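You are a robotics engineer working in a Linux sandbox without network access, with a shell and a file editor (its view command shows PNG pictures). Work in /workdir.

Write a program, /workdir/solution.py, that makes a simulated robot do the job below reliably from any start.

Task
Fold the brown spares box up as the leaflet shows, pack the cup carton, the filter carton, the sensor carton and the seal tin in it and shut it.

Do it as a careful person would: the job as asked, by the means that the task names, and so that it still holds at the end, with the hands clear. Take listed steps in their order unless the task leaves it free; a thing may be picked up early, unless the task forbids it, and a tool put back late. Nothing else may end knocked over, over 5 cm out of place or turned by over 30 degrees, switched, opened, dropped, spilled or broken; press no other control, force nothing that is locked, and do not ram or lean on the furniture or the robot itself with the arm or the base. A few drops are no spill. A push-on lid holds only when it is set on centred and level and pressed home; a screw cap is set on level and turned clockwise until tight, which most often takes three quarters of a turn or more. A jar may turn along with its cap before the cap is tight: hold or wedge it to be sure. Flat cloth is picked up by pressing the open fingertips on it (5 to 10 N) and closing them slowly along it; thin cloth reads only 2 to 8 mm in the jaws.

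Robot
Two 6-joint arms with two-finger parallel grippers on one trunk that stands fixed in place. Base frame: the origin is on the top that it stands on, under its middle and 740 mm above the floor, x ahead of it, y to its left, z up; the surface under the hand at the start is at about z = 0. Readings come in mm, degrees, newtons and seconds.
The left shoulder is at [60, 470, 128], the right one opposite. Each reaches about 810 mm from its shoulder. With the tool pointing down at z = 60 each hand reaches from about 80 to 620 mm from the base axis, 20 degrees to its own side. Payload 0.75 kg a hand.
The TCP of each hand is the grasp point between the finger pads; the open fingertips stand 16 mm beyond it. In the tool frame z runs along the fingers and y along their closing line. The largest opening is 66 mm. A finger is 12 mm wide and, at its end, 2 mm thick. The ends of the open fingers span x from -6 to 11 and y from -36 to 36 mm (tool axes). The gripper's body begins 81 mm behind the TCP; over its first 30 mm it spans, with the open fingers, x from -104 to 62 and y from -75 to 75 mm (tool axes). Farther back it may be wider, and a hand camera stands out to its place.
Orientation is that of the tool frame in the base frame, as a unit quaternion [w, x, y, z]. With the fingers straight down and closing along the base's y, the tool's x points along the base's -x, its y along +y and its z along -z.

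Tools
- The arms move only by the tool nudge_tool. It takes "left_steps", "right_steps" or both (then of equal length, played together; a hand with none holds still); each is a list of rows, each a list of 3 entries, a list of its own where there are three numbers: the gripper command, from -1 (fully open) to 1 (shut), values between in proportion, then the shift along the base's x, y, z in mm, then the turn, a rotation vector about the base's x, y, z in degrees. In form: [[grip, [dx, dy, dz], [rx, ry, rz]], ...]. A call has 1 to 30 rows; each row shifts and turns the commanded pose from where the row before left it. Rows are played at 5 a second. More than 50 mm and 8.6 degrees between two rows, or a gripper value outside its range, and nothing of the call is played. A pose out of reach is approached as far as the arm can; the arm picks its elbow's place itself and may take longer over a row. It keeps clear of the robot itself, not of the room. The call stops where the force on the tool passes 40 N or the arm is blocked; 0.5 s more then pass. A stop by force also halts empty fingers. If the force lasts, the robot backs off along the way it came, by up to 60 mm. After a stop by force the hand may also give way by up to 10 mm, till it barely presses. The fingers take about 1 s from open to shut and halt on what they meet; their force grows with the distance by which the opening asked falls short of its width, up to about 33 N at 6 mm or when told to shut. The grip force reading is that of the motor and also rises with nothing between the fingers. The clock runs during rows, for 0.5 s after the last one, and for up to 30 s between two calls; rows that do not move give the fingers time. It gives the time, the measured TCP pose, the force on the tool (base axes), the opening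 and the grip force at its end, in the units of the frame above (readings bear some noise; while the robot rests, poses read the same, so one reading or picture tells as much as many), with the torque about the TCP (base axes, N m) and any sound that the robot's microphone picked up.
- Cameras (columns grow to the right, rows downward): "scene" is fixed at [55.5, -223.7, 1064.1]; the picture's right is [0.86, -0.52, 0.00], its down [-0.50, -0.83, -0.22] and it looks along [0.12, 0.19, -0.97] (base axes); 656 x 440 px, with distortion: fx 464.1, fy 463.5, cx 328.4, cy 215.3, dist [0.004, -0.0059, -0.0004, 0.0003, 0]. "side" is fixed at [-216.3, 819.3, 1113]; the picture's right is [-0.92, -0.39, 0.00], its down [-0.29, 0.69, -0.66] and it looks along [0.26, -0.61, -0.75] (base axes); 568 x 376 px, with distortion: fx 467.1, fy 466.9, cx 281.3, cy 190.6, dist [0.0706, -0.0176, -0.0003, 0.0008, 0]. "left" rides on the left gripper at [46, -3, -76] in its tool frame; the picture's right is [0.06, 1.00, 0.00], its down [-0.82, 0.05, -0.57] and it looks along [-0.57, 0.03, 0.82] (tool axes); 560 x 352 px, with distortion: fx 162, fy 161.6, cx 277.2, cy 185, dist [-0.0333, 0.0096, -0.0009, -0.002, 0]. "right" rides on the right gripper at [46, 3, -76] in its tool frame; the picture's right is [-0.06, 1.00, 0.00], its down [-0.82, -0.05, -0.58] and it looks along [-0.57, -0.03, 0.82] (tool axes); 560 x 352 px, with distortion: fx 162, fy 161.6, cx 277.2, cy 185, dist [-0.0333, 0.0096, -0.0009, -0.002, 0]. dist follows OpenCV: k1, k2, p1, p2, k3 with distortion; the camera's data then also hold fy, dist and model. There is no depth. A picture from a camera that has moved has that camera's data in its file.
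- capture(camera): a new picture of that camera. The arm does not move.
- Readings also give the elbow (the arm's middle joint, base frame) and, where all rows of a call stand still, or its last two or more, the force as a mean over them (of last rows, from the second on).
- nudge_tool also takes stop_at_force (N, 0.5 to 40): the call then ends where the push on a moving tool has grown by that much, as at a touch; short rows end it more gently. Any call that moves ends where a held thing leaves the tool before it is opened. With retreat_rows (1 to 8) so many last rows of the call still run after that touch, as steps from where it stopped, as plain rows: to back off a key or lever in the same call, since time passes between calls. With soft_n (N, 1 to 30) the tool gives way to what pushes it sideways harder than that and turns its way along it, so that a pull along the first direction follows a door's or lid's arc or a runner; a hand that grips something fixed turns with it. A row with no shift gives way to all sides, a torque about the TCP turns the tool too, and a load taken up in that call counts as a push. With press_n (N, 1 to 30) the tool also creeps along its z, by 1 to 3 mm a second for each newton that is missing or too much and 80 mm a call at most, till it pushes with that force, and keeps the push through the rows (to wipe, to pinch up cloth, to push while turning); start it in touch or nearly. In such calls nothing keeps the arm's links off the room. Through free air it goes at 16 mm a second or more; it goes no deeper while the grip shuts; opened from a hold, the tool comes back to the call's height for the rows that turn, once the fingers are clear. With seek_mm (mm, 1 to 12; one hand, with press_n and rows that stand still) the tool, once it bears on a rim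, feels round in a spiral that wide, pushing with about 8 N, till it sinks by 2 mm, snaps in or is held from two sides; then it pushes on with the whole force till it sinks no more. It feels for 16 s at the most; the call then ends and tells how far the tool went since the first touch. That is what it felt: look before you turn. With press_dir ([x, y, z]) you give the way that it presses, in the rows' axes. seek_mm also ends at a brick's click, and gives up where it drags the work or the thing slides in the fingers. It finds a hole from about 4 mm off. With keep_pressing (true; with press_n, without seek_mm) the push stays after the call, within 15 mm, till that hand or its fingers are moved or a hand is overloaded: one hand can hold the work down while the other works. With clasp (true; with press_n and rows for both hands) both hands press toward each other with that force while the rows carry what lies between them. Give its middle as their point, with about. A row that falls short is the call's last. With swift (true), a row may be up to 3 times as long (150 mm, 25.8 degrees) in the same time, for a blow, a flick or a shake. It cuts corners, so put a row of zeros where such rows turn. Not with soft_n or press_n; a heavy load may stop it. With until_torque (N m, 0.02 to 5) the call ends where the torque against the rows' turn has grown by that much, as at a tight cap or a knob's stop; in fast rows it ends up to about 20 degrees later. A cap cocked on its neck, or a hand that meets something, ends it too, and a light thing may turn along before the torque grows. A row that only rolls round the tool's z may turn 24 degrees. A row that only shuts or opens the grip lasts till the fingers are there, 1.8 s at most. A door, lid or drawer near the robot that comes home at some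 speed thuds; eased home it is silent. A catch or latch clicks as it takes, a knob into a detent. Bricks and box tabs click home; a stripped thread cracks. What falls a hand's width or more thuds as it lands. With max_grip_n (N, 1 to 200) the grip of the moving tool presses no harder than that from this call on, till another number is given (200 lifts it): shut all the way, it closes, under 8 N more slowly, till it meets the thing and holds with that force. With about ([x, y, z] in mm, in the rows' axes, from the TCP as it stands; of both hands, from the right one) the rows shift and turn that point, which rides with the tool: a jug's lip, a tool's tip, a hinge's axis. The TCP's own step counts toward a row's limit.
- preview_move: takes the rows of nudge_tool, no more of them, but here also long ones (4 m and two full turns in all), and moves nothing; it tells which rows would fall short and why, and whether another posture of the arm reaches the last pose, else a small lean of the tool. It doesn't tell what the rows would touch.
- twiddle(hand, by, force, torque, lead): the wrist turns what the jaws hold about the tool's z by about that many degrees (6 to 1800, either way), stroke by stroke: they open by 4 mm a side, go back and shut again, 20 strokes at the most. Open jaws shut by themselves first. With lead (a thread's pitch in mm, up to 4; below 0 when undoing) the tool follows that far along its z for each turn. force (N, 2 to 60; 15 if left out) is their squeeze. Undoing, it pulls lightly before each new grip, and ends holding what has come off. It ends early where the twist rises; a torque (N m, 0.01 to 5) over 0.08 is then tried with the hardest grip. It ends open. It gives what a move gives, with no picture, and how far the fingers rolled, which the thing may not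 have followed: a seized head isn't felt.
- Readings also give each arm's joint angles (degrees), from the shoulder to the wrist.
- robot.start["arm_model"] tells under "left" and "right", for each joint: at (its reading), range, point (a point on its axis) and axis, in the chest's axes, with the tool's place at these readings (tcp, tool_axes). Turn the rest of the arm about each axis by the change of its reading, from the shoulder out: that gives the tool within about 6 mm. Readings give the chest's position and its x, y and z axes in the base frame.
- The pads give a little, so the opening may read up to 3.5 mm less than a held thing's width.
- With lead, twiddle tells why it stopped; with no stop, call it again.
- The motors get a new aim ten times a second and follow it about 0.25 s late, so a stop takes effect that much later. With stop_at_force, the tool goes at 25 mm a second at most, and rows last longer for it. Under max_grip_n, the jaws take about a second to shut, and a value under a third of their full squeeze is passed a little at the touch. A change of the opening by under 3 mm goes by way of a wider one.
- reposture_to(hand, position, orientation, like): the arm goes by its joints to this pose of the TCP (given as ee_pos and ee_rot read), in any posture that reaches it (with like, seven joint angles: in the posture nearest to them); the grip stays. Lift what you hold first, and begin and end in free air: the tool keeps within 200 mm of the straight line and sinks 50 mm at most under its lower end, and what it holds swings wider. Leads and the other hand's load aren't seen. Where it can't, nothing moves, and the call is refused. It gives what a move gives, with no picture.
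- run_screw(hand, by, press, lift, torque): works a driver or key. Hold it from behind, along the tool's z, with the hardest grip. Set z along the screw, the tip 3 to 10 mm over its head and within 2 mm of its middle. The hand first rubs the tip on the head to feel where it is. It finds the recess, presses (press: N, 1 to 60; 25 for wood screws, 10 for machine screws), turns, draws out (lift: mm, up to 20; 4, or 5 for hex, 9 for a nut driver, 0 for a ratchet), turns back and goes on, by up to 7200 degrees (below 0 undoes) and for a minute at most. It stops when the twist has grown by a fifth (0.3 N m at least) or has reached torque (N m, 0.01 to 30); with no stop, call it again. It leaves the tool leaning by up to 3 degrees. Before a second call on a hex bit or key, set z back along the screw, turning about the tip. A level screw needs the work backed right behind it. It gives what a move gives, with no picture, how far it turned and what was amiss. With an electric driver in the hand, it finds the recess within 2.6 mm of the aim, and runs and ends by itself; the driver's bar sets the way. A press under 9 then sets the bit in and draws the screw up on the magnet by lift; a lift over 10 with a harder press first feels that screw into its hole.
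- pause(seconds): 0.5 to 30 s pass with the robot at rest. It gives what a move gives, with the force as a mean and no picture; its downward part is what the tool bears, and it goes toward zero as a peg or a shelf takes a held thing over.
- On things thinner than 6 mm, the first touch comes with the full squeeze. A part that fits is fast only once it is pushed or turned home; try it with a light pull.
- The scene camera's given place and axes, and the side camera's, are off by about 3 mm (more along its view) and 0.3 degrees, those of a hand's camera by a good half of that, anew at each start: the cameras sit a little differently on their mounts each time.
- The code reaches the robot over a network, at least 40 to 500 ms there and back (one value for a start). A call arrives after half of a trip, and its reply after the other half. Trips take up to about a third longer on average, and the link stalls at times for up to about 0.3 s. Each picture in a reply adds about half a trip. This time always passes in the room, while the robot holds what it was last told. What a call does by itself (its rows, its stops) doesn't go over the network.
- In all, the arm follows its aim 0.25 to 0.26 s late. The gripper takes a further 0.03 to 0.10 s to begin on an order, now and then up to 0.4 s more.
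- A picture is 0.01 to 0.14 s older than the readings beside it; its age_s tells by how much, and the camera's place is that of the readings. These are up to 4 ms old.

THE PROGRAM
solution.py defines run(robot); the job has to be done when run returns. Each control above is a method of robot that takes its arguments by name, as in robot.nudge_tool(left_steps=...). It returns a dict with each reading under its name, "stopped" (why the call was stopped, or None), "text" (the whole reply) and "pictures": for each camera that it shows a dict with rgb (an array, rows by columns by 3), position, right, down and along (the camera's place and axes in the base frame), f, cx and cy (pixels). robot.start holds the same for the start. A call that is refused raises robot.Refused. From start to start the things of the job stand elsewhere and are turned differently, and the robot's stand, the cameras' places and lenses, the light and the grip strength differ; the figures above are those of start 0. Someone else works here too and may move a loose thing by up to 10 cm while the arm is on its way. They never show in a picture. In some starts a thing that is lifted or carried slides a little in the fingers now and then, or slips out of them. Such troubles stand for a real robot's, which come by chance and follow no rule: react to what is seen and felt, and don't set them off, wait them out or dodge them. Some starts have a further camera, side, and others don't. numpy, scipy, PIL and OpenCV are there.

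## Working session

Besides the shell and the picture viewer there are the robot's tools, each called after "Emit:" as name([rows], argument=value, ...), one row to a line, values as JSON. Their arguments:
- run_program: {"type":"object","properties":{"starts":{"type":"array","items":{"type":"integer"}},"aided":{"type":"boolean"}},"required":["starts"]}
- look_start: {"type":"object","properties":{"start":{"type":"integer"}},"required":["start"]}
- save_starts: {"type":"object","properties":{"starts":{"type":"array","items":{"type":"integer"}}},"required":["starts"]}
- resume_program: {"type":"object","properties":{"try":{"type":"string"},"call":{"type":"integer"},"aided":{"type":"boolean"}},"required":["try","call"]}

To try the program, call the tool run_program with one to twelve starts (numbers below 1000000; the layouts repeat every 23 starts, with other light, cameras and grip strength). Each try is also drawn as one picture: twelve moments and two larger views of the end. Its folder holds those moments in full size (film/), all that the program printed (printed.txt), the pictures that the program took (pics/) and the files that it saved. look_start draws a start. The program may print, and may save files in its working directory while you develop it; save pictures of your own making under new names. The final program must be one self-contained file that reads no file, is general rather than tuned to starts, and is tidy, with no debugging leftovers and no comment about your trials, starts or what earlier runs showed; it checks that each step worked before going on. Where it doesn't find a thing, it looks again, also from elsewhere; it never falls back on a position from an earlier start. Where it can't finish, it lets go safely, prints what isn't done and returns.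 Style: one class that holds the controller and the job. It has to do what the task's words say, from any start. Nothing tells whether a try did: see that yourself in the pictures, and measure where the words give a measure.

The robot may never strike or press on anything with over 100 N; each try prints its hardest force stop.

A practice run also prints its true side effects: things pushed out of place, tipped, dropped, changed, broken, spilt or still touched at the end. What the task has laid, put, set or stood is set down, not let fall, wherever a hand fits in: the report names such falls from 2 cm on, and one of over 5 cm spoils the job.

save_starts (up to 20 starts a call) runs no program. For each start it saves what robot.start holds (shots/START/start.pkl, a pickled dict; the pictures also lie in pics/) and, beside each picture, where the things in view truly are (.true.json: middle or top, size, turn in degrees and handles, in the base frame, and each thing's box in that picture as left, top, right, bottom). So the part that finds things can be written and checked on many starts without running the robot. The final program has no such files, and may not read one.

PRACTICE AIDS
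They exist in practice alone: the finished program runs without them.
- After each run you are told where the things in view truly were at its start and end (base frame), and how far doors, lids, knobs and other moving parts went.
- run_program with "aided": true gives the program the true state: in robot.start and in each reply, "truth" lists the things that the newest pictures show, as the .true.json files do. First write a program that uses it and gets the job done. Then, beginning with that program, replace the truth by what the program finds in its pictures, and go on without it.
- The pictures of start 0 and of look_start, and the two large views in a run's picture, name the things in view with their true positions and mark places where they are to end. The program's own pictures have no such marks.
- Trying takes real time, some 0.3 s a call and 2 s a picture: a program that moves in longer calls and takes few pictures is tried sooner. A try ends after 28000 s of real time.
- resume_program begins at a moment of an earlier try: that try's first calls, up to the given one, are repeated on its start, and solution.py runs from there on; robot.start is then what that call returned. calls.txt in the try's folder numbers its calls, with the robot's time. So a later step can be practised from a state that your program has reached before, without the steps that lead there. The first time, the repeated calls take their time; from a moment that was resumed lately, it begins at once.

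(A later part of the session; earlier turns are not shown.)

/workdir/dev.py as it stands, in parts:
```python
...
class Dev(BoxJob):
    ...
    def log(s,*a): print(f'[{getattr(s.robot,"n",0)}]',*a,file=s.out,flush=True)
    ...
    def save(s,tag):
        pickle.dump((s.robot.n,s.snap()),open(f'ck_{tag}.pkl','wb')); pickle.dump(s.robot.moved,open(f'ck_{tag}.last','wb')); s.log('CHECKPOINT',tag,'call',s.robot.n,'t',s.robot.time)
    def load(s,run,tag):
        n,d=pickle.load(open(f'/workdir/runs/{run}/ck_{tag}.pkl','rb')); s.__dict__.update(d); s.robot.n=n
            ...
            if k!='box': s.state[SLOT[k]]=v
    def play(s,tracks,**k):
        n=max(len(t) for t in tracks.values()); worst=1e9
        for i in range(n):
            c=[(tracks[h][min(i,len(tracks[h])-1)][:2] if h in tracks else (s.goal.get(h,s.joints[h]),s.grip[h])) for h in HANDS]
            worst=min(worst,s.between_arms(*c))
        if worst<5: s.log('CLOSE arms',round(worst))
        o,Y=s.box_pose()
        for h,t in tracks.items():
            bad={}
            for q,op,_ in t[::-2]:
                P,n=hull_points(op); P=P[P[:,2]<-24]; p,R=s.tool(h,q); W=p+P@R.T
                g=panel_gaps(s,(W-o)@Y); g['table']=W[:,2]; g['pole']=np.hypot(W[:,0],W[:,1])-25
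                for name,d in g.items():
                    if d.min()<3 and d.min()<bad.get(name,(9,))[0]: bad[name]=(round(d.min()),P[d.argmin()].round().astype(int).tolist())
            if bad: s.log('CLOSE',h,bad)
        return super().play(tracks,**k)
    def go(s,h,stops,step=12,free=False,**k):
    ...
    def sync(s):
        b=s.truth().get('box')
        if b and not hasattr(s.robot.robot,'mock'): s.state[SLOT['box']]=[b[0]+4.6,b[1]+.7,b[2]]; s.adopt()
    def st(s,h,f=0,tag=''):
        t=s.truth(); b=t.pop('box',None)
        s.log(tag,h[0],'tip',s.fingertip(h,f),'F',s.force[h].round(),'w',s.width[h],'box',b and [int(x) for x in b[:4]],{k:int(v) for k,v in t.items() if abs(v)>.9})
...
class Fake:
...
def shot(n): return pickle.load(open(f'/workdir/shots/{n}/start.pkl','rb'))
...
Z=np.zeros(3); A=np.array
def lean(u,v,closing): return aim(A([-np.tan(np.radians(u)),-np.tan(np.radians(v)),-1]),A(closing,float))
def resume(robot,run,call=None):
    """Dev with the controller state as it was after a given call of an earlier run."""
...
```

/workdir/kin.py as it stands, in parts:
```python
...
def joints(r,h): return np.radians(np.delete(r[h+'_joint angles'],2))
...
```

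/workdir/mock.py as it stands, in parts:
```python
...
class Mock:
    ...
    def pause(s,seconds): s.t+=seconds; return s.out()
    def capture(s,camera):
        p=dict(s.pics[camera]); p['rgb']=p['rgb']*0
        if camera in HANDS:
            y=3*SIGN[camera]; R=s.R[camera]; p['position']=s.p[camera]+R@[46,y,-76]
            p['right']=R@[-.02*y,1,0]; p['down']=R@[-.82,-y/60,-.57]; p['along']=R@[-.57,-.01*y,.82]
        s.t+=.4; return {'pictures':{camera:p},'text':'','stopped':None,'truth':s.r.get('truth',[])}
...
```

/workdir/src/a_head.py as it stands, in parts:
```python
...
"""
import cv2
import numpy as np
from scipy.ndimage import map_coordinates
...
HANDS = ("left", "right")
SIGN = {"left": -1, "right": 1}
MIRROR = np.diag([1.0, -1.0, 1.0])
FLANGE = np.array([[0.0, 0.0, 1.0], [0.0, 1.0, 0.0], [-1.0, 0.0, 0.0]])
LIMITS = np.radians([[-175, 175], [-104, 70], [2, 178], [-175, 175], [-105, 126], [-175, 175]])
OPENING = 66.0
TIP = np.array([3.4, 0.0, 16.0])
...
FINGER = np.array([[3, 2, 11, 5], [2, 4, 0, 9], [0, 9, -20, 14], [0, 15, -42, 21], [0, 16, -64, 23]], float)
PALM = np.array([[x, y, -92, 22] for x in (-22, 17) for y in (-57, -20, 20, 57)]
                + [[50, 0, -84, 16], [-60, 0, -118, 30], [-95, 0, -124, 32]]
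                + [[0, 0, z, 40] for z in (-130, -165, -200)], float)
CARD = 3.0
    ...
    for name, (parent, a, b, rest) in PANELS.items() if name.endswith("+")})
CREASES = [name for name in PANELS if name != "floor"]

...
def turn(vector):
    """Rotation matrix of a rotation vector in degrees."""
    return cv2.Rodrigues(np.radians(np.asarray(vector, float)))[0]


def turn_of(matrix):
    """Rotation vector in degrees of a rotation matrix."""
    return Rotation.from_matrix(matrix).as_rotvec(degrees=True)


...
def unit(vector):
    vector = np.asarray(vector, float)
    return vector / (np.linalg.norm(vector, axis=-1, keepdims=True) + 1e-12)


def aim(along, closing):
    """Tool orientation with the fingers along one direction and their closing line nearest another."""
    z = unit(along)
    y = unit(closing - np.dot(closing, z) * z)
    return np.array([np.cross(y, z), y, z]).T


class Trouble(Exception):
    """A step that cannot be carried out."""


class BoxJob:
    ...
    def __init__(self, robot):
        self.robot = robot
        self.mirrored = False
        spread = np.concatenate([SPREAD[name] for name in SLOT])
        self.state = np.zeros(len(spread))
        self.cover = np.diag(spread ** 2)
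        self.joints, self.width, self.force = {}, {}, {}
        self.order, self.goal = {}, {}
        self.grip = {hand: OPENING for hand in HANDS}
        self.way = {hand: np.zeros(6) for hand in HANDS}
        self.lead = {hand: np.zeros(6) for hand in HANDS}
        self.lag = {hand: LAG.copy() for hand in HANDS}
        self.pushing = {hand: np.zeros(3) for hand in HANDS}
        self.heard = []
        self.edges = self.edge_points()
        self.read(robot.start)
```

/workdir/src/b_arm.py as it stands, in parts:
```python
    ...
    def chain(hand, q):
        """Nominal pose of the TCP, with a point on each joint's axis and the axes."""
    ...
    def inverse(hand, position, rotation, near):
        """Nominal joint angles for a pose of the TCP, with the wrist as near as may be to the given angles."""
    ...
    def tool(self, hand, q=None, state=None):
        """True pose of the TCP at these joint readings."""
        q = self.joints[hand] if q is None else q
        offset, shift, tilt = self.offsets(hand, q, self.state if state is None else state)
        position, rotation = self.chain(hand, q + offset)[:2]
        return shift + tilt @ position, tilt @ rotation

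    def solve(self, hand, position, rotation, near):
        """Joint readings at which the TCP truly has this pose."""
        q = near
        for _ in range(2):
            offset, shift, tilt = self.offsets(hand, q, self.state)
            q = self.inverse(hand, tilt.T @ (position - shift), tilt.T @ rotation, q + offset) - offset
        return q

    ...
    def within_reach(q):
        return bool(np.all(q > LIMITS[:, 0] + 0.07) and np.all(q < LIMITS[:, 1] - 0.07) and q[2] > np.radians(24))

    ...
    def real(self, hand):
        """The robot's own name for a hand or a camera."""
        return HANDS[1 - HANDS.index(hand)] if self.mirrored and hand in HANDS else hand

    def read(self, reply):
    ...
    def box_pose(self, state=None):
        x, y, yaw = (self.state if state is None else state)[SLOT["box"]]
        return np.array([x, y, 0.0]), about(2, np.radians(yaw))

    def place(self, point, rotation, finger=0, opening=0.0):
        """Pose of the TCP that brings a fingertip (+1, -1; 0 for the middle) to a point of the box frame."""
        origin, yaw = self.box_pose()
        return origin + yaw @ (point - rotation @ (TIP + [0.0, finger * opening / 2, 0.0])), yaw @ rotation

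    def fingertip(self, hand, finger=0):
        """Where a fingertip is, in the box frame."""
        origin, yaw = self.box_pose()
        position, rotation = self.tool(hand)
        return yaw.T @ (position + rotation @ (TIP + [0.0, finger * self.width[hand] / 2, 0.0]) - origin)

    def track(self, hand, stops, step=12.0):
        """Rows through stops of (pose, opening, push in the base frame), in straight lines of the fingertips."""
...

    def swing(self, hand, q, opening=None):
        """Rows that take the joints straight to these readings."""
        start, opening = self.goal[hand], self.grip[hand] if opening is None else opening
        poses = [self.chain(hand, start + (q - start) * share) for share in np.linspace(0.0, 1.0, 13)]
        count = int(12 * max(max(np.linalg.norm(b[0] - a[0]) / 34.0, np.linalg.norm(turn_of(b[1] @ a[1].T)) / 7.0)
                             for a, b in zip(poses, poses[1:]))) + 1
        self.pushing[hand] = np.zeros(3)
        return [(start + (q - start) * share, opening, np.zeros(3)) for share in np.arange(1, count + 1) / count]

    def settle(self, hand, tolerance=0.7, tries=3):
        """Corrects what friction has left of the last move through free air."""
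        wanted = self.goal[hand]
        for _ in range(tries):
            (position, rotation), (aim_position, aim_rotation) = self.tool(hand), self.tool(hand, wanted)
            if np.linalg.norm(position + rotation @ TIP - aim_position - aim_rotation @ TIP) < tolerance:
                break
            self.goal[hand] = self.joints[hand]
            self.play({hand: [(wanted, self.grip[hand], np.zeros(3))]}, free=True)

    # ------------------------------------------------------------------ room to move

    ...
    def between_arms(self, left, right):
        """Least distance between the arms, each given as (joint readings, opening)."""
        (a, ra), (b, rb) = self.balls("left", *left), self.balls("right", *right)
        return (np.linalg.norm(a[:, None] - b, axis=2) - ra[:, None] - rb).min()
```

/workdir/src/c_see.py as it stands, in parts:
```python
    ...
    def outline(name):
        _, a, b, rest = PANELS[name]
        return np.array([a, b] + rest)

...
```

```bash
cd /workdir; cat solution.py; cat tmp/starts.txt; ls start0/pics tmp runs; cat tools.py | head -60; cat kin.py
```

```text
import os; os.environ['OMP_NUM_THREADS']='1'; os.environ['OPENBLAS_NUM_THREADS']='1'
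import sys; sys.path.insert(0,'/workdir')
from dev import *
from kin import orient
from exp1 import *
def run(robot):
    j=Dev(robot); j.load('015_start10','b'); go,st=j.go,j.st
    start_side(j,1); j.save('a')
    if j.truth()['side+']<10 and not hasattr(robot,'mock'): return
    over(j,1,20); j.save('b')
    go('left',[([40,150,90],lean(0,10,[1,0,0]),0,50,Z),([-120,150,70],lean(0,10,[1,0,0]),0,50,Z)],25,True)
    j.sync(); RR=lean(5,-40,[-1,0,0])
    go('right',[([-20,-15,7],lean(-15,-42,[-1,0,0]),0,0,Z),([-15,-15,25],RR,0,0,Z),([20,-22,25],RR,0,0,Z),([20,-22,7],RR,0,0,Z),([20,-22,7],RR,0,0,[0,0,-25])],8); st('right')
    start_side(j,-1); j.save('c')
    if j.truth()['side-']<10 and not hasattr(robot,'mock'): return
    over(j,-1,25); j.save('d')
0 ['scene', 'right', 'left', 'side'] [290.2, -4.4, 205.8] [283.1, -394.8, 322.2] [  55.5 -223.7 1064.1]
    brown spares box [159.0, 139.0, 2.0] [193.0, 143.0, 3.0] 18.0
    leaflet [486.0, 77.0, 133.0] [420.0, 193.0, 265.0] -90.0
    cup carton [87.0, -313.0, 15.0] [56.0, 38.0, 22.0] 79.0
    filter carton [108.0, -228.0, 14.0] [54.0, 34.0, 20.0] 70.0
    sensor carton [169.0, -335.0, 14.0] [52.0, 32.0, 20.0] 72.0
    seal tin [192.0, -251.0, 14.0] [42.0, 42.0, 19.0] 75.0
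   other []
1 ['scene', 'right', 'left', 'side'] [396.7, 469.2, 276.0] [329.7, -382.8, 281.2] [  63.3  -54.1 1146.3]
    brown spares box [163.0, 87.0, 2.0] [193.0, 143.0, 3.0] 0.0
    leaflet [471.0, 79.0, 133.0] [420.0, 193.0, 265.0] -73.0
    cup carton [127.0, -287.0, 15.0] [56.0, 38.0, 22.0] -174.0
    filter carton [40.0, -291.0, 14.0] [54.0, 34.0, 20.0] 177.0
    sensor carton [124.0, -202.0, 14.0] [52.0, 32.0, 20.0] 179.0
    seal tin [37.0, -204.0, 14.0] [42.0, 42.0, 19.0] -178.0
   other ['spares tray']
2 ['scene', 'right', 'left', 'side'] [331.4, 342.7, 310.1] [396.1, -470.0, 204.5] [ 529.4 -388.4 1357.7]
    brown spares box [179.0, -135.0, 2.0] [193.0, 143.0, 3.0] -145.0
    cup carton [260.0, 365.0, 15.0] [56.0, 38.0, 22.0] -74.0
    filter carton [280.0, 280.0, 14.0] [54.0, 34.0, 20.0] -83.0
    sensor carton [177.0, 347.0, 14.0] [52.0, 32.0, 20.0] -81.0
    seal tin [194.0, 261.0, 14.0] [42.0, 42.0, 19.0] -78.0
   other ['spares tray']
3 ['scene', 'right', 'left', 'side'] [395.4, 471.0, 204.7] [372.7, -469.4, 299.4] [ -70.5   12.2 1160.2]
    brown spares box [184.0, 133.0, 2.0] [193.0, 143.0, 3.0] 27.0
    leaflet [486.0, 111.0, 133.0] [420.0, 193.0, 265.0] -78.0
    cup carton [120.0, -290.0, 15.0] [56.0, 38.0, 22.0] 148.0
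    filter carton [49.0, -239.0, 14.0] [54.0, 34.0, 20.0] 139.0
    sensor carton [170.0, -221.0, 14.0] [52.0, 32.0, 20.0] 141.0
    seal tin [101.0, -169.0, 14.0] [42.0, 42.0, 19.0] 144.0
   other []
4 ['scene', 'right', 'left', 'side'] [290.1, -12.0, 204.9] [319.3, -357.6, 283.4] [-307.6  198.8 1352.5]
    brown spares box [179.0, 67.0, 2.0] [193.0, 143.0, 3.0] 37.0
    leaflet [468.0, 33.0, 133.0] [420.0, 193.0, 265.0] -91.0
    cup carton [271.0, -327.0, 15.0] [56.0, 38.0, 22.0] -83.0
    filter carton [277.0, -414.0, 14.0] [54.0, 34.0, 20.0] -92.0
    sensor carton [186.0, -332.0, 14.0] [52.0, 32.0, 20.0] -90.0
    seal tin [190.0, -419.0, 14.0] [42.0, 42.0, 19.0] -87.0
   other ['spares tray']
5 ['scene', 'right', 'left', 'side'] [374.1, 454.2, 273.5] [396.0, -470.6, 204.4] [ 436.1  -54.6 1097.6]
    brown spares box [174.0, -128.0, 2.0] [193.0, 143.0, 3.0] 160.0
    cup carton [253.0, 334.0, 15.0] [56.0, 38.0, 22.0] -86.0
    filter carton [254.0, 247.0, 14.0] [54.0, 34.0, 20.0] -95.0
    sensor carton [168.0, 334.0, 14.0] [52.0, 32.0, 20.0] -93.0
    seal tin [167.0, 247.0, 14.0] [42.0, 42.0, 19.0] -90.0
   other ['spares tray']
6 ['scene', 'right', 'left', 'side'] [395.8, 469.7, 204.9] [273.1, -317.7, 326.7] [-100.5 -208.5 1077.3]
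    brown spares box [151.0, 105.0, 2.0] [193.0, 143.0, 3.0] 0.0
    leaflet [473.0, 155.0, 133.0] [420.0, 193.0, 265.0] -84.0
    cup carton [161.0, -297.0, 15.0] [56.0, 38.0, 22.0] -155.0
    filter carton [80.0, -329.0, 14.0] [54.0, 34.0, 20.0] -164.0
    sensor carton [130.0, -218.0, 14.0] [52.0, 32.0, 20.0] -162.0
    seal tin [48.0, -248.0, 14.0] [42.0, 42.0, 19.0] -159.0
   other ['spares tray']
7 ['scene', 'right', 'left', 'side'] [312.8, 486.3, 260.9] [290.2, 0.3, 206.1] [ 405.3  276.7 1102.2]
    brown spares box [187.0, -119.0, 2.0] [193.0, 143.0, 3.0] -151.0
    cup carton [55.0, 317.0, 15.0] [56.0, 38.0, 22.0] -24.0
    filter carton [133.0, 277.0, 14.0] [54.0, 34.0, 20.0] -33.0
    sensor carton [15.0, 242.0, 14.0] [52.0, 32.0, 20.0] -31.0
    seal tin [91.0, 200.0, 14.0] [42.0, 42.0, 19.0] -28.0
   other []
8 ['scene', 'right', 'left', 'side'] [396.8, 470.1, 290.4] [310.4, -280.6, 295.1] [-153.4   68.3 1043.9]
    brown spares box [224.0, 93.0, 2.0] [193.0, 143.0, 3.0] -9.0
    cup carton [165.0, -276.0, 15.0] [56.0, 38.0, 22.0] 93.0
    filter carton [165.0, -189.0, 14.0] [54.0, 34.0, 20.0] 84.0
    sensor carton [250.0, -276.0, 14.0] [52.0, 32.0, 20.0] 86.0
    seal tin [252.0, -189.0, 14.0] [42.0, 42.0, 19.0] 89.0
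   other ['spares tray']
9 ['scene', 'right', 'left', 'side'] [395.6, 469.8, 204.1] [320.0, -366.9, 332.3] [-130.6  207.  1038.1]
    brown spares box [186.0, 85.0, 2.0] [193.0, 143.0, 3.0] 11.0
    leaflet [470.0, 126.0, 133.0] [420.0, 193.0, 265.0] -74.0
    cup carton [195.0, -299.0, 15.0] [56.0, 38.0, 22.0] 110.0
    filter carton [170.0, -216.0, 14.0] [54.0, 34.0, 20.0] 101.0
    sensor carton [276.0, -276.0, 14.0] [52.0, 32.0, 20.0] 103.0
    seal tin [253.0, -192.0, 14.0] [42.0, 42.0, 19.0] 106.0
   other ['spares tray']
10 ['scene', 'right', 'left', 'side'] [353.1, 32.6, 205.1] [397.6, -448.7, 276.4] [ -15.4 -311.4 1056.2]
    brown spares box [216.0, 93.0, 2.0] [193.0, 143.0, 3.0] 1.0
    leaflet [492.0, 107.0, 133.0] [420.0, 193.0, 265.0] -85.0
    cup carton [227.0, -287.0, 15.0] [56.0, 38.0, 22.0] 140.0
    filter carton [164.0, -227.0, 14.0] [54.0, 34.0, 20.0] 131.0
    sensor carton [286.0, -226.0, 14.0] [52.0, 32.0, 20.0] 133.0
    seal tin [224.0, -164.0, 14.0] [42.0, 42.0, 19.0] 136.0
   other []
11 ['scene', 'right', 'left', 'side'] [396.5, 469.5, 256.6] [349.6, -386.8, 262.4] [-134.7 -171.5 1112.9]
    brown spares box [196.0, 145.0, 2.0] [193.0, 143.0, 3.0] -2.0
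    leaflet [469.0, 114.0, 133.0] [420.0, 193.0, 265.0] -85.0
    cup carton [71.0, -310.0, 15.0] [56.0, 38.0, 22.0] 122.0
    filter carton [29.0, -234.0, 14.0] [54.0, 34.0, 20.0] 113.0
    sensor carton [146.0, -270.0, 14.0] [52.0, 32.0, 20.0] 115.0
    seal tin [106.0, -193.0, 14.0] [42.0, 42.0, 19.0] 118.0
   other ['spares tray']
12 ['scene', 'right', 'left', 'side'] [395.0, 469.6, 204.6] [311.5, -358.4, 335.5] [  13.1   53.6 1104. ]
    brown spares box [201.0, 98.0, 2.0] [193.0, 143.0, 3.0] -9.0
    leaflet [477.0, 147.0, 133.0] [420.0, 193.0, 265.0] -98.0
    cup carton [191.0, -346.0, 15.0] [56.0, 38.0, 22.0] 114.0
    filter carton [161.0, -265.0, 14.0] [54.0, 34.0, 20.0] 105.0
    sensor carton [271.0, -317.0, 14.0] [52.0, 32.0, 20.0] 107.0
    seal tin [242.0, -235.0, 14.0] [42.0, 42.0, 19.0] 110.0
   other ['spares tray']
13 ['scene', 'right', 'left', 'side'] [395.5, 469.6, 204.9] [255.4, -392.5, 321.5] [ -34.3  235.9 1071.7]
    brown spares box [168.0, 62.0, 2.0] [193.0, 143.0, 3.0] 8.0
    leaflet [483.0, 123.0, 133.0] [420.0, 193.0, 265.0] -105.0
    cup carton [159.0, -270.0, 15.0] [56.0, 38.0, 22.0] 87.0
    filter carton [169.0, -183.0, 14.0] [54.0, 34.0, 20.0] 78.0
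    sensor carton [244.0, -280.0, 14.0] [52.0, 32.0, 20.0] 80.0
    seal tin [255.0, -194.0, 14.0] [42.0, 42.0, 19.0] 83.0
   other ['spares tray']
14 ['scene', 'right', 'left', 'side'] [395.3, 471.0, 204.2] [295.7, -384.3, 336.2] [ -48.   -49.2 1105.3]
    brown spares box [185.0, 80.0, 2.0] [193.0, 143.0, 3.0] -10.0
    leaflet [491.0, 154.0, 133.0] [420.0, 193.0, 265.0] -75.0
    cup carton [184.0, -250.0, 15.0] [56.0, 38.0, 22.0] -166.0
    filter carton [98.0, -265.0, 14.0] [54.0, 34.0, 20.0] -175.0
    sensor carton [169.0, -166.0, 14.0] [52.0, 32.0, 20.0] -173.0
    seal tin [83.0, -180.0, 14.0] [42.0, 42.0, 19.0] -170.0
   other ['spares tray']
15 ['scene', 'right', 'left', 'side'] [268.9, 231.4, 320.8] [353.3, -23.4, 204.8] [-13.7 234.  983. ]
    brown spares box [172.0, -143.0, 2.0] [193.0, 143.0, 3.0] 146.0
    cup carton [268.0, 191.0, 15.0] [56.0, 38.0, 22.0] -168.0
    filter carton [182.0, 178.0, 14.0] [54.0, 34.0, 20.0] -177.0
    sensor carton [256.0, 275.0, 14.0] [52.0, 32.0, 20.0] -175.0
    seal tin [170.0, 264.0, 14.0] [42.0, 42.0, 19.0] -172.0
   other ['spares tray']
16 ['scene', 'right', 'left', 'side'] [396.1, 470.0, 204.1] [312.2, -395.8, 320.3] [-104.7 -155.4 1048.6]
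    brown spares box [210.0, 67.0, 2.0] [193.0, 143.0, 3.0] 4.0
    leaflet [492.0, 79.0, 133.0] [420.0, 193.0, 265.0] -90.0
    cup carton [157.0, -241.0, 15.0] [56.0, 38.0, 22.0] 29.0
    filter carton [235.0, -203.0, 14.0] [54.0, 34.0, 20.0] 20.0
    sensor carton [193.0, -318.0, 14.0] [52.0, 32.0, 20.0] 22.0
    seal tin [272.0, -282.0, 14.0] [42.0, 42.0, 19.0] 25.0
   other ['spares tray']
17 ['scene', 'right', 'left', 'side'] [395.3, 469.5, 204.4] [257.0, -360.8, 322.1] [-214.9 -250.7 1359.1]
    brown spares box [198.0, 61.0, 2.0] [193.0, 143.0, 3.0] -3.0
    leaflet [464.0, 181.0, 133.0] [420.0, 193.0, 265.0] -82.0
    cup carton [175.0, -285.0, 15.0] [56.0, 38.0, 22.0] 80.0
    filter carton [196.0, -201.0, 14.0] [54.0, 34.0, 20.0] 71.0
    sensor carton [258.0, -306.0, 14.0] [52.0, 32.0, 20.0] 73.0
    seal tin [280.0, -222.0, 14.0] [42.0, 42.0, 19.0] 76.0
   other ['spares tray']
18 ['scene', 'right', 'left', 'side'] [289.7, 5.5, 204.9] [341.1, -351.7, 309.6] [  92.5 -189.4 1043.5]
    brown spares box [179.0, 113.0, 2.0] [193.0, 143.0, 3.0] 17.0
    leaflet [476.0, 113.0, 133.0] [420.0, 193.0, 265.0] -99.0
    cup carton [258.0, -282.0, 15.0] [56.0, 38.0, 22.0] -168.0
    filter carton [171.0, -294.0, 14.0] [54.0, 34.0, 20.0] -177.0
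    sensor carton [246.0, -197.0, 14.0] [52.0, 32.0, 20.0] -175.0
    seal tin [160.0, -208.0, 14.0] [42.0, 42.0, 19.0] -172.0
   other []
19 ['scene', 'right', 'left', 'side'] [374.3, 411.7, 238.5] [395.7, -470.8, 204.2] [ 404.6  -44.7 1089.3]
    brown spares box [146.0, -144.0, 2.0] [193.0, 143.0, 3.0] -165.0
    cup carton [134.0, 312.0, 15.0] [56.0, 38.0, 22.0] -42.0
    filter carton [195.0, 250.0, 14.0] [54.0, 34.0, 20.0] -51.0
    sensor carton [72.0, 254.0, 14.0] [52.0, 32.0, 20.0] -49.0
    seal tin [132.0, 190.0, 14.0] [42.0, 42.0, 19.0] -46.0
   other ['spares tray']
20 ['scene', 'right', 'left', 'side'] [289.8, -14.1, 204.6] [402.7, -387.8, 232.8] [  71.5  229.8 1091. ]
    brown spares box [135.0, 146.0, 2.0] [193.0, 143.0, 3.0] -3.0
    leaflet [494.0, 149.0, 133.0] [420.0, 193.0, 265.0] -99.0
    cup carton [259.0, -284.0, 15.0] [56.0, 38.0, 22.0] -176.0
    filter carton [172.0, -286.0, 14.0] [54.0, 34.0, 20.0] 175.0
    sensor carton [258.0, -199.0, 14.0] [52.0, 32.0, 20.0] 177.0
    seal tin [171.0, -199.0, 14.0] [42.0, 42.0, 19.0] -180.0
   other ['spares tray']
21 ['scene', 'right', 'left', 'side'] [396.8, 469.7, 263.5] [347.2, -348.2, 268.6] [ -12.1  -41.2 1081.5]
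    brown spares box [205.0, 77.0, 2.0] [193.0, 143.0, 3.0] -1.0
    leaflet [488.0, 150.0, 133.0] [420.0, 193.0, 265.0] -77.0
    cup carton [273.0, -243.0, 15.0] [56.0, 38.0, 22.0] -143.0
    filter carton [200.0, -291.0, 14.0] [54.0, 34.0, 20.0] -152.0
    sensor carton [227.0, -172.0, 14.0] [52.0, 32.0, 20.0] -150.0
    seal tin [153.0, -218.0, 14.0] [42.0, 42.0, 19.0] -147.0
   other ['spares tray']
22 ['scene', 'right', 'left', 'side'] [289.9, -3.3, 205.3] [286.4, -305.3, 301.0] [ 111.9   14.2 1023.6]
    brown spares box [174.0, 99.0, 2.0] [193.0, 143.0, 3.0] -21.0
    leaflet [490.0, 124.0, 133.0] [420.0, 193.0, 265.0] -85.0
    cup carton [139.0, -197.0, 15.0] [56.0, 38.0, 22.0] 27.0
    filter carton [219.0, -163.0, 14.0] [54.0, 34.0, 20.0] 18.0
    sensor carton [171.0, -276.0, 14.0] [52.0, 32.0, 20.0] 20.0
    seal tin [252.0, -243.0, 14.0] [42.0, 42.0, 19.0] 23.0
   other ['spares tray']
runs:
003_start1
004_start17
005_start10
005_start33
005_start56
006_start10
007_start10
008_start10
009_start10
010_start10
011_start10
012_start10
013_start10
014_start10
015_start10
016_start10
017_start10
018_start10
019_start10
020_start10

start0/pics:
000_left.json
000_left.png
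000_right.json
000_right.png
000_scene.json
000_scene.png
000_side.json
000_side.png

tmp:
a.png
an1.py
an2.py
an3.py
an4.py
b.png
cal1.pkl
cal1.py
cal10.pkl
cal2.py
cal33.pkl
carve.py
fr.pkl
mock
rect.py
starts.txt
t1.py
import pickle, json, numpy as np, cv2
from PIL import Image
def load(s): return pickle.load(open(f'/workdir/shots/{s}/start.pkl','rb'))
def truth(s):
    d={}
    import glob
    for f in glob.glob(f'/workdir/shots/{s}/pics/*.true.json'):
        for t in json.load(open(f))['things']: d[t['name']]=t
    return d
def grid(ims,cols,path,scale=1):
    h=max(i.shape[0] for i in ims); w=max(i.shape[1] for i in ims)
    rows=(len(ims)+cols-1)//cols
    o=np.zeros((rows*h,cols*w,3),np.uint8)
    for k,i in enumerate(ims): o[k//cols*h:k//cols*h+i.shape[0],k%cols*w:k%cols*w+i.shape[1]]=i
    if scale!=1: o=cv2.resize(o,None,fx=scale,fy=scale,interpolation=cv2.INTER_CUBIC if scale>1 else cv2.INTER_AREA)
    Image.fromarray(o).save(path)
import numpy as np
from scipy.spatial.transform import Rotation as Rot
def q2R(q): return Rot.from_quat([q[1],q[2],q[3],q[0]]).as_matrix()
def rx(a): c,s=np.cos(a),np.sin(a); return np.array([[1,0,0],[0,c,-s],[0,s,c]])
def ry(a): c,s=np.cos(a),np.sin(a); return np.array([[c,0,s],[0,1,0],[-s,0,c]])
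def rz(a): c,s=np.cos(a),np.sin(a); return np.array([[c,-s,0],[s,c,0],[0,0,1]])
SG={'left':-1,'right':1}
TOOL=np.array([[0,0,1.],[0,1,0],[-1,0,0]])
def fk(h,q,full=False,L=200.):
    s=SG[h]; o=np.array([60,-470.*s,128])
    R=rz(s*q[0]); ax=[np.array([0,0,s*1.]),R[:,1]]; pts=[o,o]
    R=R@ry(q[1]); e=o+R@np.array([60,0,300.]); ax.append(R[:,1]); pts.append(e)
    R=R@ry(q[2]-np.pi/2); w=e+R[:,0]*300; ax.append(s*R[:,0]); pts.append(w)
    R=R@rx(s*q[3]); ax.append(R[:,1]); pts.append(w)
    R=R@ry(q[4]); ax.append(s*R[:,0]); pts.append(w)
    R=R@rx(s*q[5]); p=w+R[:,0]*L
    R=R@TOOL
    if full:
        ax=np.array(ax); pts=np.array(pts)
        return p,R,np.vstack([np.cross(ax,p-pts).T,ax.T]),e,w
    return p,R
def joints(r,h): return np.radians(np.delete(r[h+'_joint angles'],2))
LIM=np.radians([[-175,175],[-104,70],[2,178],[-175,175],[-105,126],[-175,175]])
def wrap(a): return (a+np.pi)%(2*np.pi)-np.pi
def ik(h,p,R,near=None):
    s=SG[h]; w=p-200*R[:,2]-np.array([60,-470.*s,128])
    a=np.arctan2(w[1],w[0]); r=np.hypot(w[0],w[1]); d=np.hypot(r,w[2]); l1=np.hypot(60,300); l2=300.; off=np.arctan2(60,300)
    c=(d*d-l1*l1-l2*l2)/(2*l1*l2)
    if abs(c)>1: return None
    b=np.arccos(c); q2=np.arctan2(r,w[2])-np.arctan2(l2*np.sin(b),l1+l2*np.cos(b))-off; q3=b+off
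    M=(rz(a)@ry(q2+q3-np.pi/2)).T@R@TOOL.T
    out=[]
    for sg in (1,-1):
        q5=sg*np.arccos(np.clip(M[0,0],-1,1)); q4=np.arctan2(sg*M[1,0],-sg*M[2,0]); q6=np.arctan2(sg*M[0,1],sg*M[0,2])
        out.append(np.array([s*a,q2,q3,s*q4,q5,s*q6]))
    if near is None: near=np.array([0,0,0,0,1.,0])
    return min(out,key=lambda q:np.abs(wrap(q-near))[3:].sum())
def orient(az,tilt,roll):
    return rz(np.radians(az))@ry(-np.radians(tilt))@np.diag([-1.,1,-1])@rz(np.radians(roll))
```

View /workdir/start0/pics/000_scene.png

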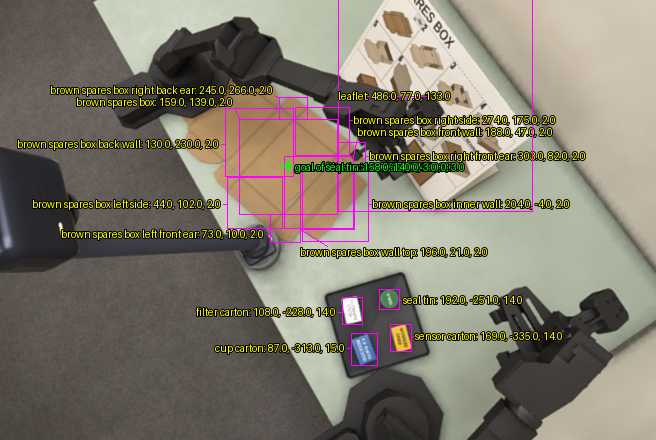

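View /workdir/start0/pics/000_side.png

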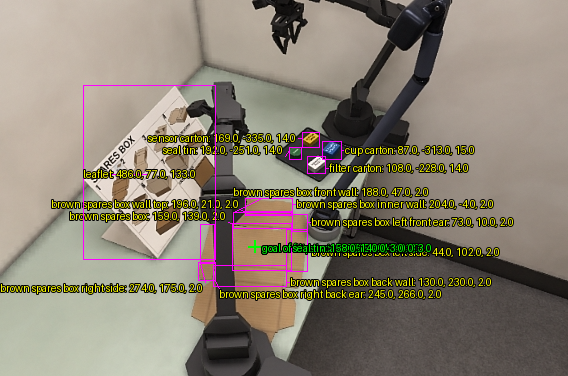

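```bash
cd /workdir; python3 - <<'E'
import re
s=open('src/b_arm.py').read()
i=s.index("    # ------------------------------------------------------------------ room to move")
s=s[:i].rstrip()+"\n"
s=s.replace("""        return bool(np.all(q > LIMITS[:, 0] + 0.07) and np.all(q < LIMITS[:, 1] - 0.07) and q[2] > np.radians(24))""",
"""        return bool(np.all(q > LIMITS[:, 0]) and np.all(q < LIMITS[:, 1]))""")
s=s.replace('''    def swing(self''','''    def move(self, hand, stops, step=12.0, free=False, **options):
        """Goes through stops of (point, rotation, finger, opening, push), all in the box frame."""
        yaw = self.box_pose()[1]
        stops = [(self.place(*stop[:4]), stop.opening, yaw @ stop.push) for stop in stops]
        self.play({hand: self.track(hand, stops, step)}, free, **options)

    def swing(self''')
open('src/b_arm.py','w').write(s)
s=open('src/a_head.py').read()
s=s.replace("LIMITS = np.radians([[-175, 175], [-104, 70], [2, 178], [-175, 175], [-105, 126], [-175, 175]])",
"LIMITS = np.radians([[-170, 170], [-100, 66], [24, 174], [-170, 170], [14, 122], [-170, 170]])")
s=s.replace("import cv2\n","from collections import namedtuple\n\nimport cv2\n")
s=s.replace('''class Trouble(''','''def lean(across, along, closing):
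    """Orientation of a tool that points down, its body leaning toward +x and +y by these angles."""
    return aim([-np.tan(np.radians(across)), -np.tan(np.radians(along)), -1.0], np.asarray(closing, float))


Stop = namedtuple("Stop", "point rotation finger opening push", defaults=[(0.0, 0.0, 0.0)])


class Trouble(''')
s=s.replace("        self.heard = []\n","        self.heard = []\n        self.holding = {}\n        self.leaflet = None\n")
open('src/a_head.py','w').write(s)
E
cat > src/d_room.py <<'E'

    # ------------------------------------------------------------------ room to move

    def balls(self, hand, q, opening):
        """Middles and radii of balls that enclose a hand and its arm, the fingers' first."""
        position, rotation = self.tool(hand, q)
        shoulder, elbow, wrist = self.chain(hand, q)[2][1:4]
        fingers = [(FINGER + [0, opening / 2, 0, 0]) * [1, side, 1, 1] for side in (1, -1)]
        own = np.vstack(fingers + [PALM])
        links = np.vstack([np.linspace(wrist, elbow, 7)[1:], np.linspace(elbow, shoulder, 6)[1:-1]])
        return np.vstack([position + own[:, :3] @ rotation.T, links]), np.concatenate([own[:, 3], np.full(len(links), 36.0)])

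    @staticmethod
    def apart(one, other):
        """Least distance between two sets of balls."""
        return (cdist(one[0], other[0]) - one[1][:, None] - other[1]).min()

    def off_card(self, balls, frames, but=()):
        """Least distance of balls from the panels of the box."""
        least = np.inf
        for name, (shift, rotation) in frames.items():
            if name not in but:
                local, corners = (balls[0] - shift) @ rotation, self.outline(name)
                sides = np.roll(corners, -1, 0) - corners
                beside = ((local[:, None, :2] - corners) * unit(sides[:, ::-1] * [1, -1])).sum(2).max(1)
                above = np.abs(local[:, 2] - CARD / 2) - CARD / 2
                least = min(least, (np.hypot(np.maximum(beside, 0.0), np.maximum(above, 0.0)) - balls[1]).min())
        return least

    def off_room(self, balls):
        """Least distance of an arm's balls from the camera's pole, the leaflet and, but for the fingers, the table."""
        middles, radii = balls
        pole = np.hypot(middles[:, 0], middles[:, 1])
        gaps = [pole - 22.0, np.hypot(np.maximum(pole - 48.0, 0.0), np.maximum(middles[:, 2] - 35.0, 0.0))]
        if self.leaflet is not None:
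            local = (middles - self.leaflet[0]) @ self.leaflet[1]
            gaps.append(np.linalg.norm(local - np.clip(local, [-210.0, 0.0, -200.0], [210.0, 305.0, 0.0]), axis=1))
        return min((np.min(gaps, 0) - radii).min(), (middles[:, 2] - radii)[2 * len(FINGER):].min())

    def posture(self, hand, stop, near=UPRIGHT):
        """Joint readings for a stop, or None where it is out of reach."""
        position, rotation = self.place(*stop[:4])
        q = self.solve(hand, position, rotation, near)
        return q if self.within_reach(q) and np.linalg.norm(self.tool(hand, q)[0] - position) < 0.5 else None

    def swept(self, hand, stops):
        """The arm's balls at each of these stops, or None where they cannot be reached one from the other."""
        swept, q = [], None
        for stop in stops:
            before, q = q, self.posture(hand, stop, UPRIGHT if q is None else q)
            if q is None or before is not None and np.abs(q - before).max() > 2.5:
                return None
            swept.append(self.balls(hand, q, stop.opening))
        return swept

    def travel(self, hand, q, opening=None):
        """Takes an arm to these joint readings by the shortest of a few ways that is clear of everything."""
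        opening = self.grip[hand] if opening is None else opening
        other, frames = self.balls(OTHER[hand], self.joints[OTHER[hand]], self.width[OTHER[hand]]), self.frames()

        def room(posture):
            balls = self.balls(hand, posture, opening)
            return min(self.apart(balls, other), self.off_room(balls), self.off_card(balls, frames), balls[0][:, 2].min())

        def raised(posture, height):
            position, rotation = self.chain(hand, posture)[:2]
            return self.inverse(hand, position + [0.0, 0.0, height], rotation, posture)

        start = self.goal[hand]
        ways = [[]] + [[raised(start, a), raised(q, b)] for a, b in ((40, 40), (90, 0), (0, 90), (90, 90), (150, 150))]
        ways += [[raised(start, height), np.append(REST[:3], posture[3:]), raised(q, height)]
                 for height in (30, 100) for posture in (start, q)]
        wanted, best = min(12.0, room(start) - 1.0, room(q) - 1.0), (-np.inf, None)
        for way in filter(lambda way: all(map(self.within_reach, way)), ways):
            legs = list(zip([start] + way, way + [q]))
            least = min(room(a + (b - a) * share) for a, b in legs
                        for share in np.linspace(0.0, 1.0, int(np.abs(b - a) @ [22, 22, 22, 8, 8, 5]) + 2))
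            best = max(best, (least, legs), key=lambda entry: entry[0])
            if least >= wanted:
                break
        if best[0] < min(wanted, 0.0):
            raise Trouble(f"no clear way for the {self.real(hand)} arm")
        self.pushing[hand] = np.zeros(3)
        self.play({hand: [(posture, opening, np.zeros(3)) for a, b in best[1] for posture in self.swing(hand, a, b)]}, True)

    # ------------------------------------------------------------------ holding the box down

    def let_go(self, hand):
        """Takes a hand off the card that it holds down."""
        if hand in self.holding:
            stop = self.holding.pop(hand)
            stop = stop._replace(point=self.fingertip(hand))
            self.move(hand, [stop, stop._replace(point=stop.point + [0.0, 0.0, 8.0])], 4.0)
            self.move(hand, [stop._replace(point=stop.point + [0.0, 0.0, 8.0] - 55.0 * stop.rotation[:, 2])], 25.0, True)

    def withdraw(self, hand):
        self.let_go(hand)
        self.travel(hand, np.append(REST[:5], np.clip(self.goal[hand][5], -1.6, 1.6)))

    def holds(self, hand, spots):
        """Ways in which a hand can press on one of these spots with its shut fingers: (stop, balls, room)."""
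        origin, yaw = self.box_pose()
        frames, found = self.frames(), []
        for spot in spots:
            home = yaw.T @ ([60.0, -470.0 * SIGN[hand], 0.0] - origin)
            bearing = np.degrees(np.arctan2(home[1] - spot[1], home[0] - spot[0]))
            for tilt, swing, roll in product((15, 25, 35), (-40, 0, 40), (0, -45, 45, -90, 90, -135, 135)):
                rotation = turn([0, 0, bearing + swing]) @ turn([0, tilt, 0]) @ turn([0, 0, roll - swing]) @ turn([180, 0, 0])
                stop = Stop(np.array([*spot, CARD + 0.1 * tilt]), rotation, 0, 0.0)
                swept = self.swept(hand, [stop._replace(point=stop.point - 60.0 * rotation[:, 2]), stop])
                if swept:
                    room = min(self.off_room(swept[1]), self.off_room(swept[0]),
                               self.off_card((swept[1][0][1:5], swept[1][1][1:5]), frames, LYING),
                               self.off_card((swept[1][0][6:], swept[1][1][6:]), frames, LYING))
                    found.append((stop, swept[1], room))
        return found

    def prepare(self, hand, plans, spots, force=22.0):
        """Picks the plan with the most room, has the other hand hold the box down and goes to the plan's start."""
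        helper, options = OTHER[hand], []
        for plan in plans:
            swept = self.swept(hand, plan)
            if swept:
                options.append((plan, tuple(map(np.concatenate, zip(*swept))), min(map(self.off_room, swept))))
        if not options:
            raise Trouble(f"the {self.real(hand)} hand cannot reach its work")

        def choose(holds):
            return max(((min(room, hold_room, self.apart(balls, hold_balls), 25.0) + 0.01 * min(room, 60.0), plan, stop)
                        for plan, balls, room in options for stop, hold_balls, hold_room in holds),
                       key=lambda entry: entry[0], default=(-np.inf, None, None))

        room = -np.inf
        if helper in self.holding and min(np.linalg.norm(self.fingertip(helper)[:2] - spot) for spot in spots) < 12.0:
            room, plan, stop = choose([(None, self.balls(helper, self.joints[helper], 0.0), np.inf)])
        if room < min(8.0, max(option[2] for option in options)):
            room, plan, stop = choose(self.holds(helper, spots))
            self.log("hold", helper, round(room), stop and (stop.point, stop.rotation[:, 2] * 100, stop.rotation[:, 0] * 100))
            if room < -5.0:
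                raise Trouble("no room for both hands")
            self.withdraw(hand)
            self.let_go(helper)
            self.travel(helper, self.posture(helper, stop._replace(point=stop.point - 60.0 * stop.rotation[:, 2])), 0.0)
            self.move(helper, [stop._replace(point=stop.point + [0.0, 0.0, 8.0])], 20.0, True)
            self.move(helper, [stop, stop._replace(push=(0.0, 0.0, -force))], 4.0)
            self.holding[helper] = stop
        self.let_go(hand)
        self.travel(hand, self.posture(hand, plan[0]), plan[0].opening)
        return plan
E
python3 - <<'E'
s=open('/workdir/src/b_arm.py').read()
a=s.index("    def swing(self"); b=s.index("    def settle(")
s=s[:a]+'''    def swing(self, hand, start, end):
        """Joint readings for the rows that take the joints straight from one posture to another."""
        poses = [self.chain(hand, start + (end - start) * share) for share in np.linspace(0.0, 1.0, 13)]
        count = int(12 * max(max(np.linalg.norm(b[0] - a[0]) / 30.0, np.linalg.norm(turn_of(b[1] @ a[1].T)) / 6.5)
                             for a, b in zip(poses, poses[1:]))) + 1
        return [start + (end - start) * share for share in np.arange(1, count + 1) / count]

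'''+s[b:]
open('/workdir/src/b_arm.py','w').write(s)
s=open('/workdir/src/a_head.py').read()
s=s.replace("from collections import namedtuple\n","from collections import namedtuple\nfrom itertools import product\n")
s=s.replace("from scipy.spatial.transform","from scipy.spatial.distance import cdist\nfrom scipy.spatial.transform")
s=s.replace('SIGN = {','OTHER = {"left": "right", "right": "left"}\nSIGN = {')
s=s.replace('OPENING = 66.0','UPRIGHT = np.radians([0.0, 0.0, 90.0, 0.0, 80.0, 0.0])\nREST = np.radians([55.0, -30.0, 105.0, 0.0, 85.0, 0.0])\nOPENING = 66.0')
s=s.replace('CREASES = [','LYING = ("floor",)\nCREASES = [')
open('/workdir/src/a_head.py','w').write(s)
s=open('/workdir/dev.py').read()
s=s.replace("worst=min(worst,s.between_arms(*c))","worst=min(worst,s.apart(s.balls('left',*c[0]),s.balls('right',*c[1])))")
s=s.replace("def lean(u,v,closing): return aim(A([-np.tan(np.radians(u)),-np.tan(np.radians(v)),-1]),A(closing,float))\n","")
s=s.replace("    def play(s,tracks,**k):","    def play(s,tracks,free=False,**k):").replace("return super().play(tracks,**k)","return super().play(tracks,free,**k)")
s=s.replace("G={}\n","G={'__name__':'dev'}\n")
open('/workdir/dev.py','w').write(s)
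E
python3 - <<'E'
import sys; sys.path.insert(0,'/workdir')
from dev import *
j=Dev(Fake(shot(10)),False)
for h in HANDS: print(h,j.chain(h,REST)[:2])
print(j.apart(j.balls('left',REST,66),j.balls('right',REST,66)), j.off_room(j.balls('left',REST,66)))
import json
print([t for t in json.load(open('/workdir/shots/10/pics/000_scene.true.json'))['things'] if 'lid' in t['name'] or 'leaf' in t['name'] or 'inner' in t['name']])
E
```

```text
left (array([209.2, 256.9, 307.5]), array([[-0.5,  0.8,  0.2],
       [ 0.8,  0.6, -0.3],
       [-0.3,  0. , -0.9]]))
right (array([ 209.2, -256.9,  307.5]), array([[-0.5, -0.8,  0.2],
       [-0.8,  0.6,  0.3],
       [-0.3,  0. , -0.9]]))
373.0347436660337 149.96152422706632
[{'name': 'leaflet', 'centre': [492.0, 107.0, 133.0], 'size': [420.0, 193.0, 265.0], 'yaw': -85.0, 'tilt': 0, 'foot_top_z': [0.0, 265.0], 'box': [219, -11, 416, 169]}, {'name': 'brown spares box inner wall', 'centre': [219.0, -57.0, 2.0], 'handles': [[219.0, -72.0, 2.0]], 'moves': 'turns', 'axis': [-1.0, -0.02, 0.0], 'pivot': [218.0, -33.0, 2.0], 'now': 0.0, 'shut_open': [90.0, 0.0], 'box': [266, 184, 329, 258]}, {'name': 'brown spares box right lid wing', 'centre': [322.0, 285.0, 2.0], 'handles': [[335.0, 296.0, 2.0]], 'moves': 'turns', 'axis': [0.02, -1.0, 0.0], 'pivot': [303.0, 282.0, 2.0], 'now': 0.0, 'shut_open': [90.0, 0.0], 'box': [190, 97, 230, 130]}]
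```

```bash
cd /workdir
cat > src/e_fold.py <<'E'

    # ------------------------------------------------------------------ folding

    def angle(self, name):
        return float(self.state[SLOT[name][0]])

    def assume(self, angles):
        for name, angle in angles.items():
            self.state[SLOT[name]] = angle

    def carried(self, name, stop, angles):
        """A stop given on the flat blank, taken along by a panel when the creases stand at these angles."""
        state = self.state.copy()
        for crease, angle in angles.items():
            state[SLOT[crease]] = angle
        shift, rotation = self.frames(state, local=True)[name]
        return stop._replace(point=shift + rotation @ stop.point, rotation=rotation @ stop.rotation,
                             push=rotation @ stop.push)

    def insist(self, hand, stop, most=16.0):
        """Leads the command on until the fingertip has got to a stop against the card's spring."""
        lead = np.zeros(3)
        for _ in range(3):
            short = stop.point - self.fingertip(hand, stop.finger)
            if np.linalg.norm(short) > 1.5:
                lead += 0.9 * short
                lead *= min(1.0, most / np.linalg.norm(lead))
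                self.move(hand, [stop._replace(point=stop.point + lead)], 4.0)

    def start_side(self, sign):
        """Pinches a side's back ear across its width and rolls the side up with it."""
        name = "side" + sign
        s = float(sign + "1")

        def plan(closing):
            above = Stop(np.array([123.8 * s, 95.0, 50.0]), lean(0, 0, [closing, 0, 0]), 0, 50.0)
            held = Stop(np.array([121.2 * s, 95.0, -0.5]), above.rotation, 0, 30.0)
            loose = Stop(np.array([124.0 * s, 95.0, 2.0]), above.rotation, 0, 52.0)
            return ([above] + [above._replace(point=above.point - [0, 0, z]) for z in (38.0, 52.0)]
                    + [self.carried(name, held, {name: angle}) for angle in (0, 10, 20, 30, 40, 48, 55)]
                    + [self.carried(name, loose._replace(point=loose.point + [0, 0, z]), {name: 55}) for z in (0, 8, 30)])

        stops = self.prepare("left", [plan(1), plan(-1)], [(-20.0 * s, -20.0), (0.0, -20.0), (0.0, -40.0)])
        self.move("left", stops[1:2], free=True)
        self.settle("left", 0.5)
        self.move("left", stops[2:3], 3.0)
        self.st("left", 0, "down")
        pinch = stops[3]._replace(point=stops[3].point - [0, 0, 1.5])
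        self.move("left", [pinch._replace(opening=44.0)] + [pinch] * 4, 2.0, max_grip_n=12)
        self.st("left", 0, "shut")
        self.move("left", stops[4:10], 5.0)
        self.robot.pause(seconds=3)
        self.st("left", 0, "up")
        self.move("left", stops[10:], max_grip_n=200)
        self.assume({name: 27.0})
        self.st("left", 0, "off")

    def overfold_side(self, sign):
        """Pushes a side far over the floor and holds it there, so that it springs back to upright."""
        name = "side" + sign
        s = float(sign + "1")

        def plan(closing, v):
            def pushing(angle, lift=0.0):
                edge = self.carried(name, Stop(np.array([(144.7 if angle < 82 else 134.7) * s, v, 0.0]), np.eye(3), 0, 0), {name: angle}).point
                below = min(10.0, edge[2] - 2.0) * (angle < 82) * np.array([0.14 * s, 0.0, 1.0])
                return Stop(edge - below + [0.0, 0.0, lift], lean(8 * s, 10, [closing, 0, 0]), closing * s,
                            np.interp(angle, [30, 90], [OPENING, 24.0]))
            first = pushing(max(self.angle(name), 20.0))
            first = first._replace(point=first.point + [6.0 * s, 0.0, 0.0])
            return ([first._replace(point=first.point + [0.0, 0.0, 45.0]), first]
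                    + [pushing(angle) for angle in (45, 60, 75, 90, 105, 120, 133, 145) if angle > self.angle(name)]
                    + [pushing(angle) for angle in (125, 105, 85, 72)] + [pushing(72, 40.0)])

        stops = self.prepare("left", [plan(closing, v) for closing in (1, -1) for v in (25.0, 45.0)],
                             [(-20.0 * s, -20.0), (0.0, -20.0), (0.0, -40.0)])
        self.move("left", stops[1:2], 15.0, True)
        self.move("left", stops[2:-5], 5.0)
        self.insist("left", stops[-6])
        self.st("left", stops[-6].finger, f"over {stops[-6].point}")
        self.robot.pause(seconds=6)
        self.st("left", stops[-6].finger, "held")
        self.move("left", stops[-5:], 10.0)
        self.assume({name: 86.0})
        self.st("left", 0, "off")

    def fold_ear(self, end, sign):
        """Pinches an ear of an upright side from above and twists it well past square."""
        name, side = f"{end} ear{sign}", "side" + sign
        s, t = float(sign + "1"), 1.0 if end == "back" else -1.0
        hand = "left" if end == "back" else "right"

        def plan(closing):
            def at(angle, opening, out=0.0):
                stop = Stop(np.array([(121.0 + out) * s, 100.5 * t, 1.5]), aim([-s, 0.0, 0.0], np.array([0, 0, closing])), 0, opening)
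                return self.carried(name, stop, {name: angle, side: 88.0})
            now = self.angle(name)
            return ([at(now, 30.0, 50.0), at(now, 30.0), at(now, 0.0)] + [at(angle, 0.0) for angle in np.linspace(now, 138, 8)[1:]]
                    + [at(110, 0.0), at(82, 0.0), at(82, 18.0), at(82, 18.0, 50.0)])

        stops = self.prepare(hand, [plan(1), plan(-1)], [(-30.0 * s, -20.0 * t), (0.0, -20.0 * t), (0.0, -40.0 * t)])
        self.move(hand, stops[1:2], 15.0, True)
        self.move(hand, stops[2:3] * 3)
        self.st(hand, 0, "shut")
        self.move(hand, stops[3:10], 9.0)
        self.st(hand, 0, f"over {stops[9].point}")
        self.robot.pause(seconds=5)
        self.st(hand, 0, "held")
        self.move(hand, stops[10:], 12.0)
        self.assume({name: 80.0})
        self.st(hand, 0, "off")
E
cat >> dev.py <<'E'
def leaflet_of(n):
    import json
    for f in glob.glob(f'/workdir/shots/{n%23}/pics/*.true.json'):
        for t in json.load(open(f))['things']:
            if t['name']=='leaflet':
                Y=turn([0,0,t['yaw']]); return A([*t['centre'][:2],0])-96.5*Y[:,1], Y@turn([60,0,0])
E
cat hdr.py - > solution.py <<'E'
def run(robot):
    j=Dev(robot); j.load('020_start10','b'); j.leaflet=leaflet_of(10)
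    j.holding['right']=Stop(A([-20,-15,7.]),lean(-15,-42,[-1,0,0]),0,0.); j.sync()
    j.start_side('-'); j.sync(); j.overfold_side('-'); j.sync(); j.save('a')
    for e in ('back','front'):
        for s in '+-':
            j.fold_ear(e,s); j.sync(); j.save(e+s)
    j.withdraw('right'); j.capture('scene'); j.capture('side'); j.save('z')
E
time python3 mock.py 020_start10 b; grep -E "CLOSE|hold " tmp/mock/out.txt
```

```text
[82] hold right 11 (array([  0. , -40. ,   6.5]), array([ 17.6,  54.6, -81.9]), array([-49.5,  76.8,  40.6]))Traceback (most recent call last):
  File "/workdir/mock.py", line 39, in <module>
    m=Mock(st,pics); runpy.run_path('/workdir/solution.py')['run'](m); print('mock ok, calls',m.n,'time',round(m.t))
                     ~~~~~~~~~~~~~~~~~~~~~~~~~~~~~~~~~~~~~~~~~~~~~^^^
  File "/workdir/solution.py", line 8, in run
    j.start_side('-'); j.sync(); j.overfold_side('-'); j.sync(); j.save('a')
    ~~~~~~~~~~~~^^^^^
  File "/workdir/tmp/all.py", line 739, in start_side
  File "/workdir/tmp/all.py", line 689, in prepare
  File "/workdir/tmp/all.py", line 640, in let_go
  File "/workdir/tmp/all.py", line 330, in move
  File "/workdir/tmp/all.py", line 320, in track
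dev.Trouble: the right hand cannot reach [ 78.  29. 103. -21.   6.   8.]

real	0m1.280s
user	0m0.872s
sys	0m0.117s
```

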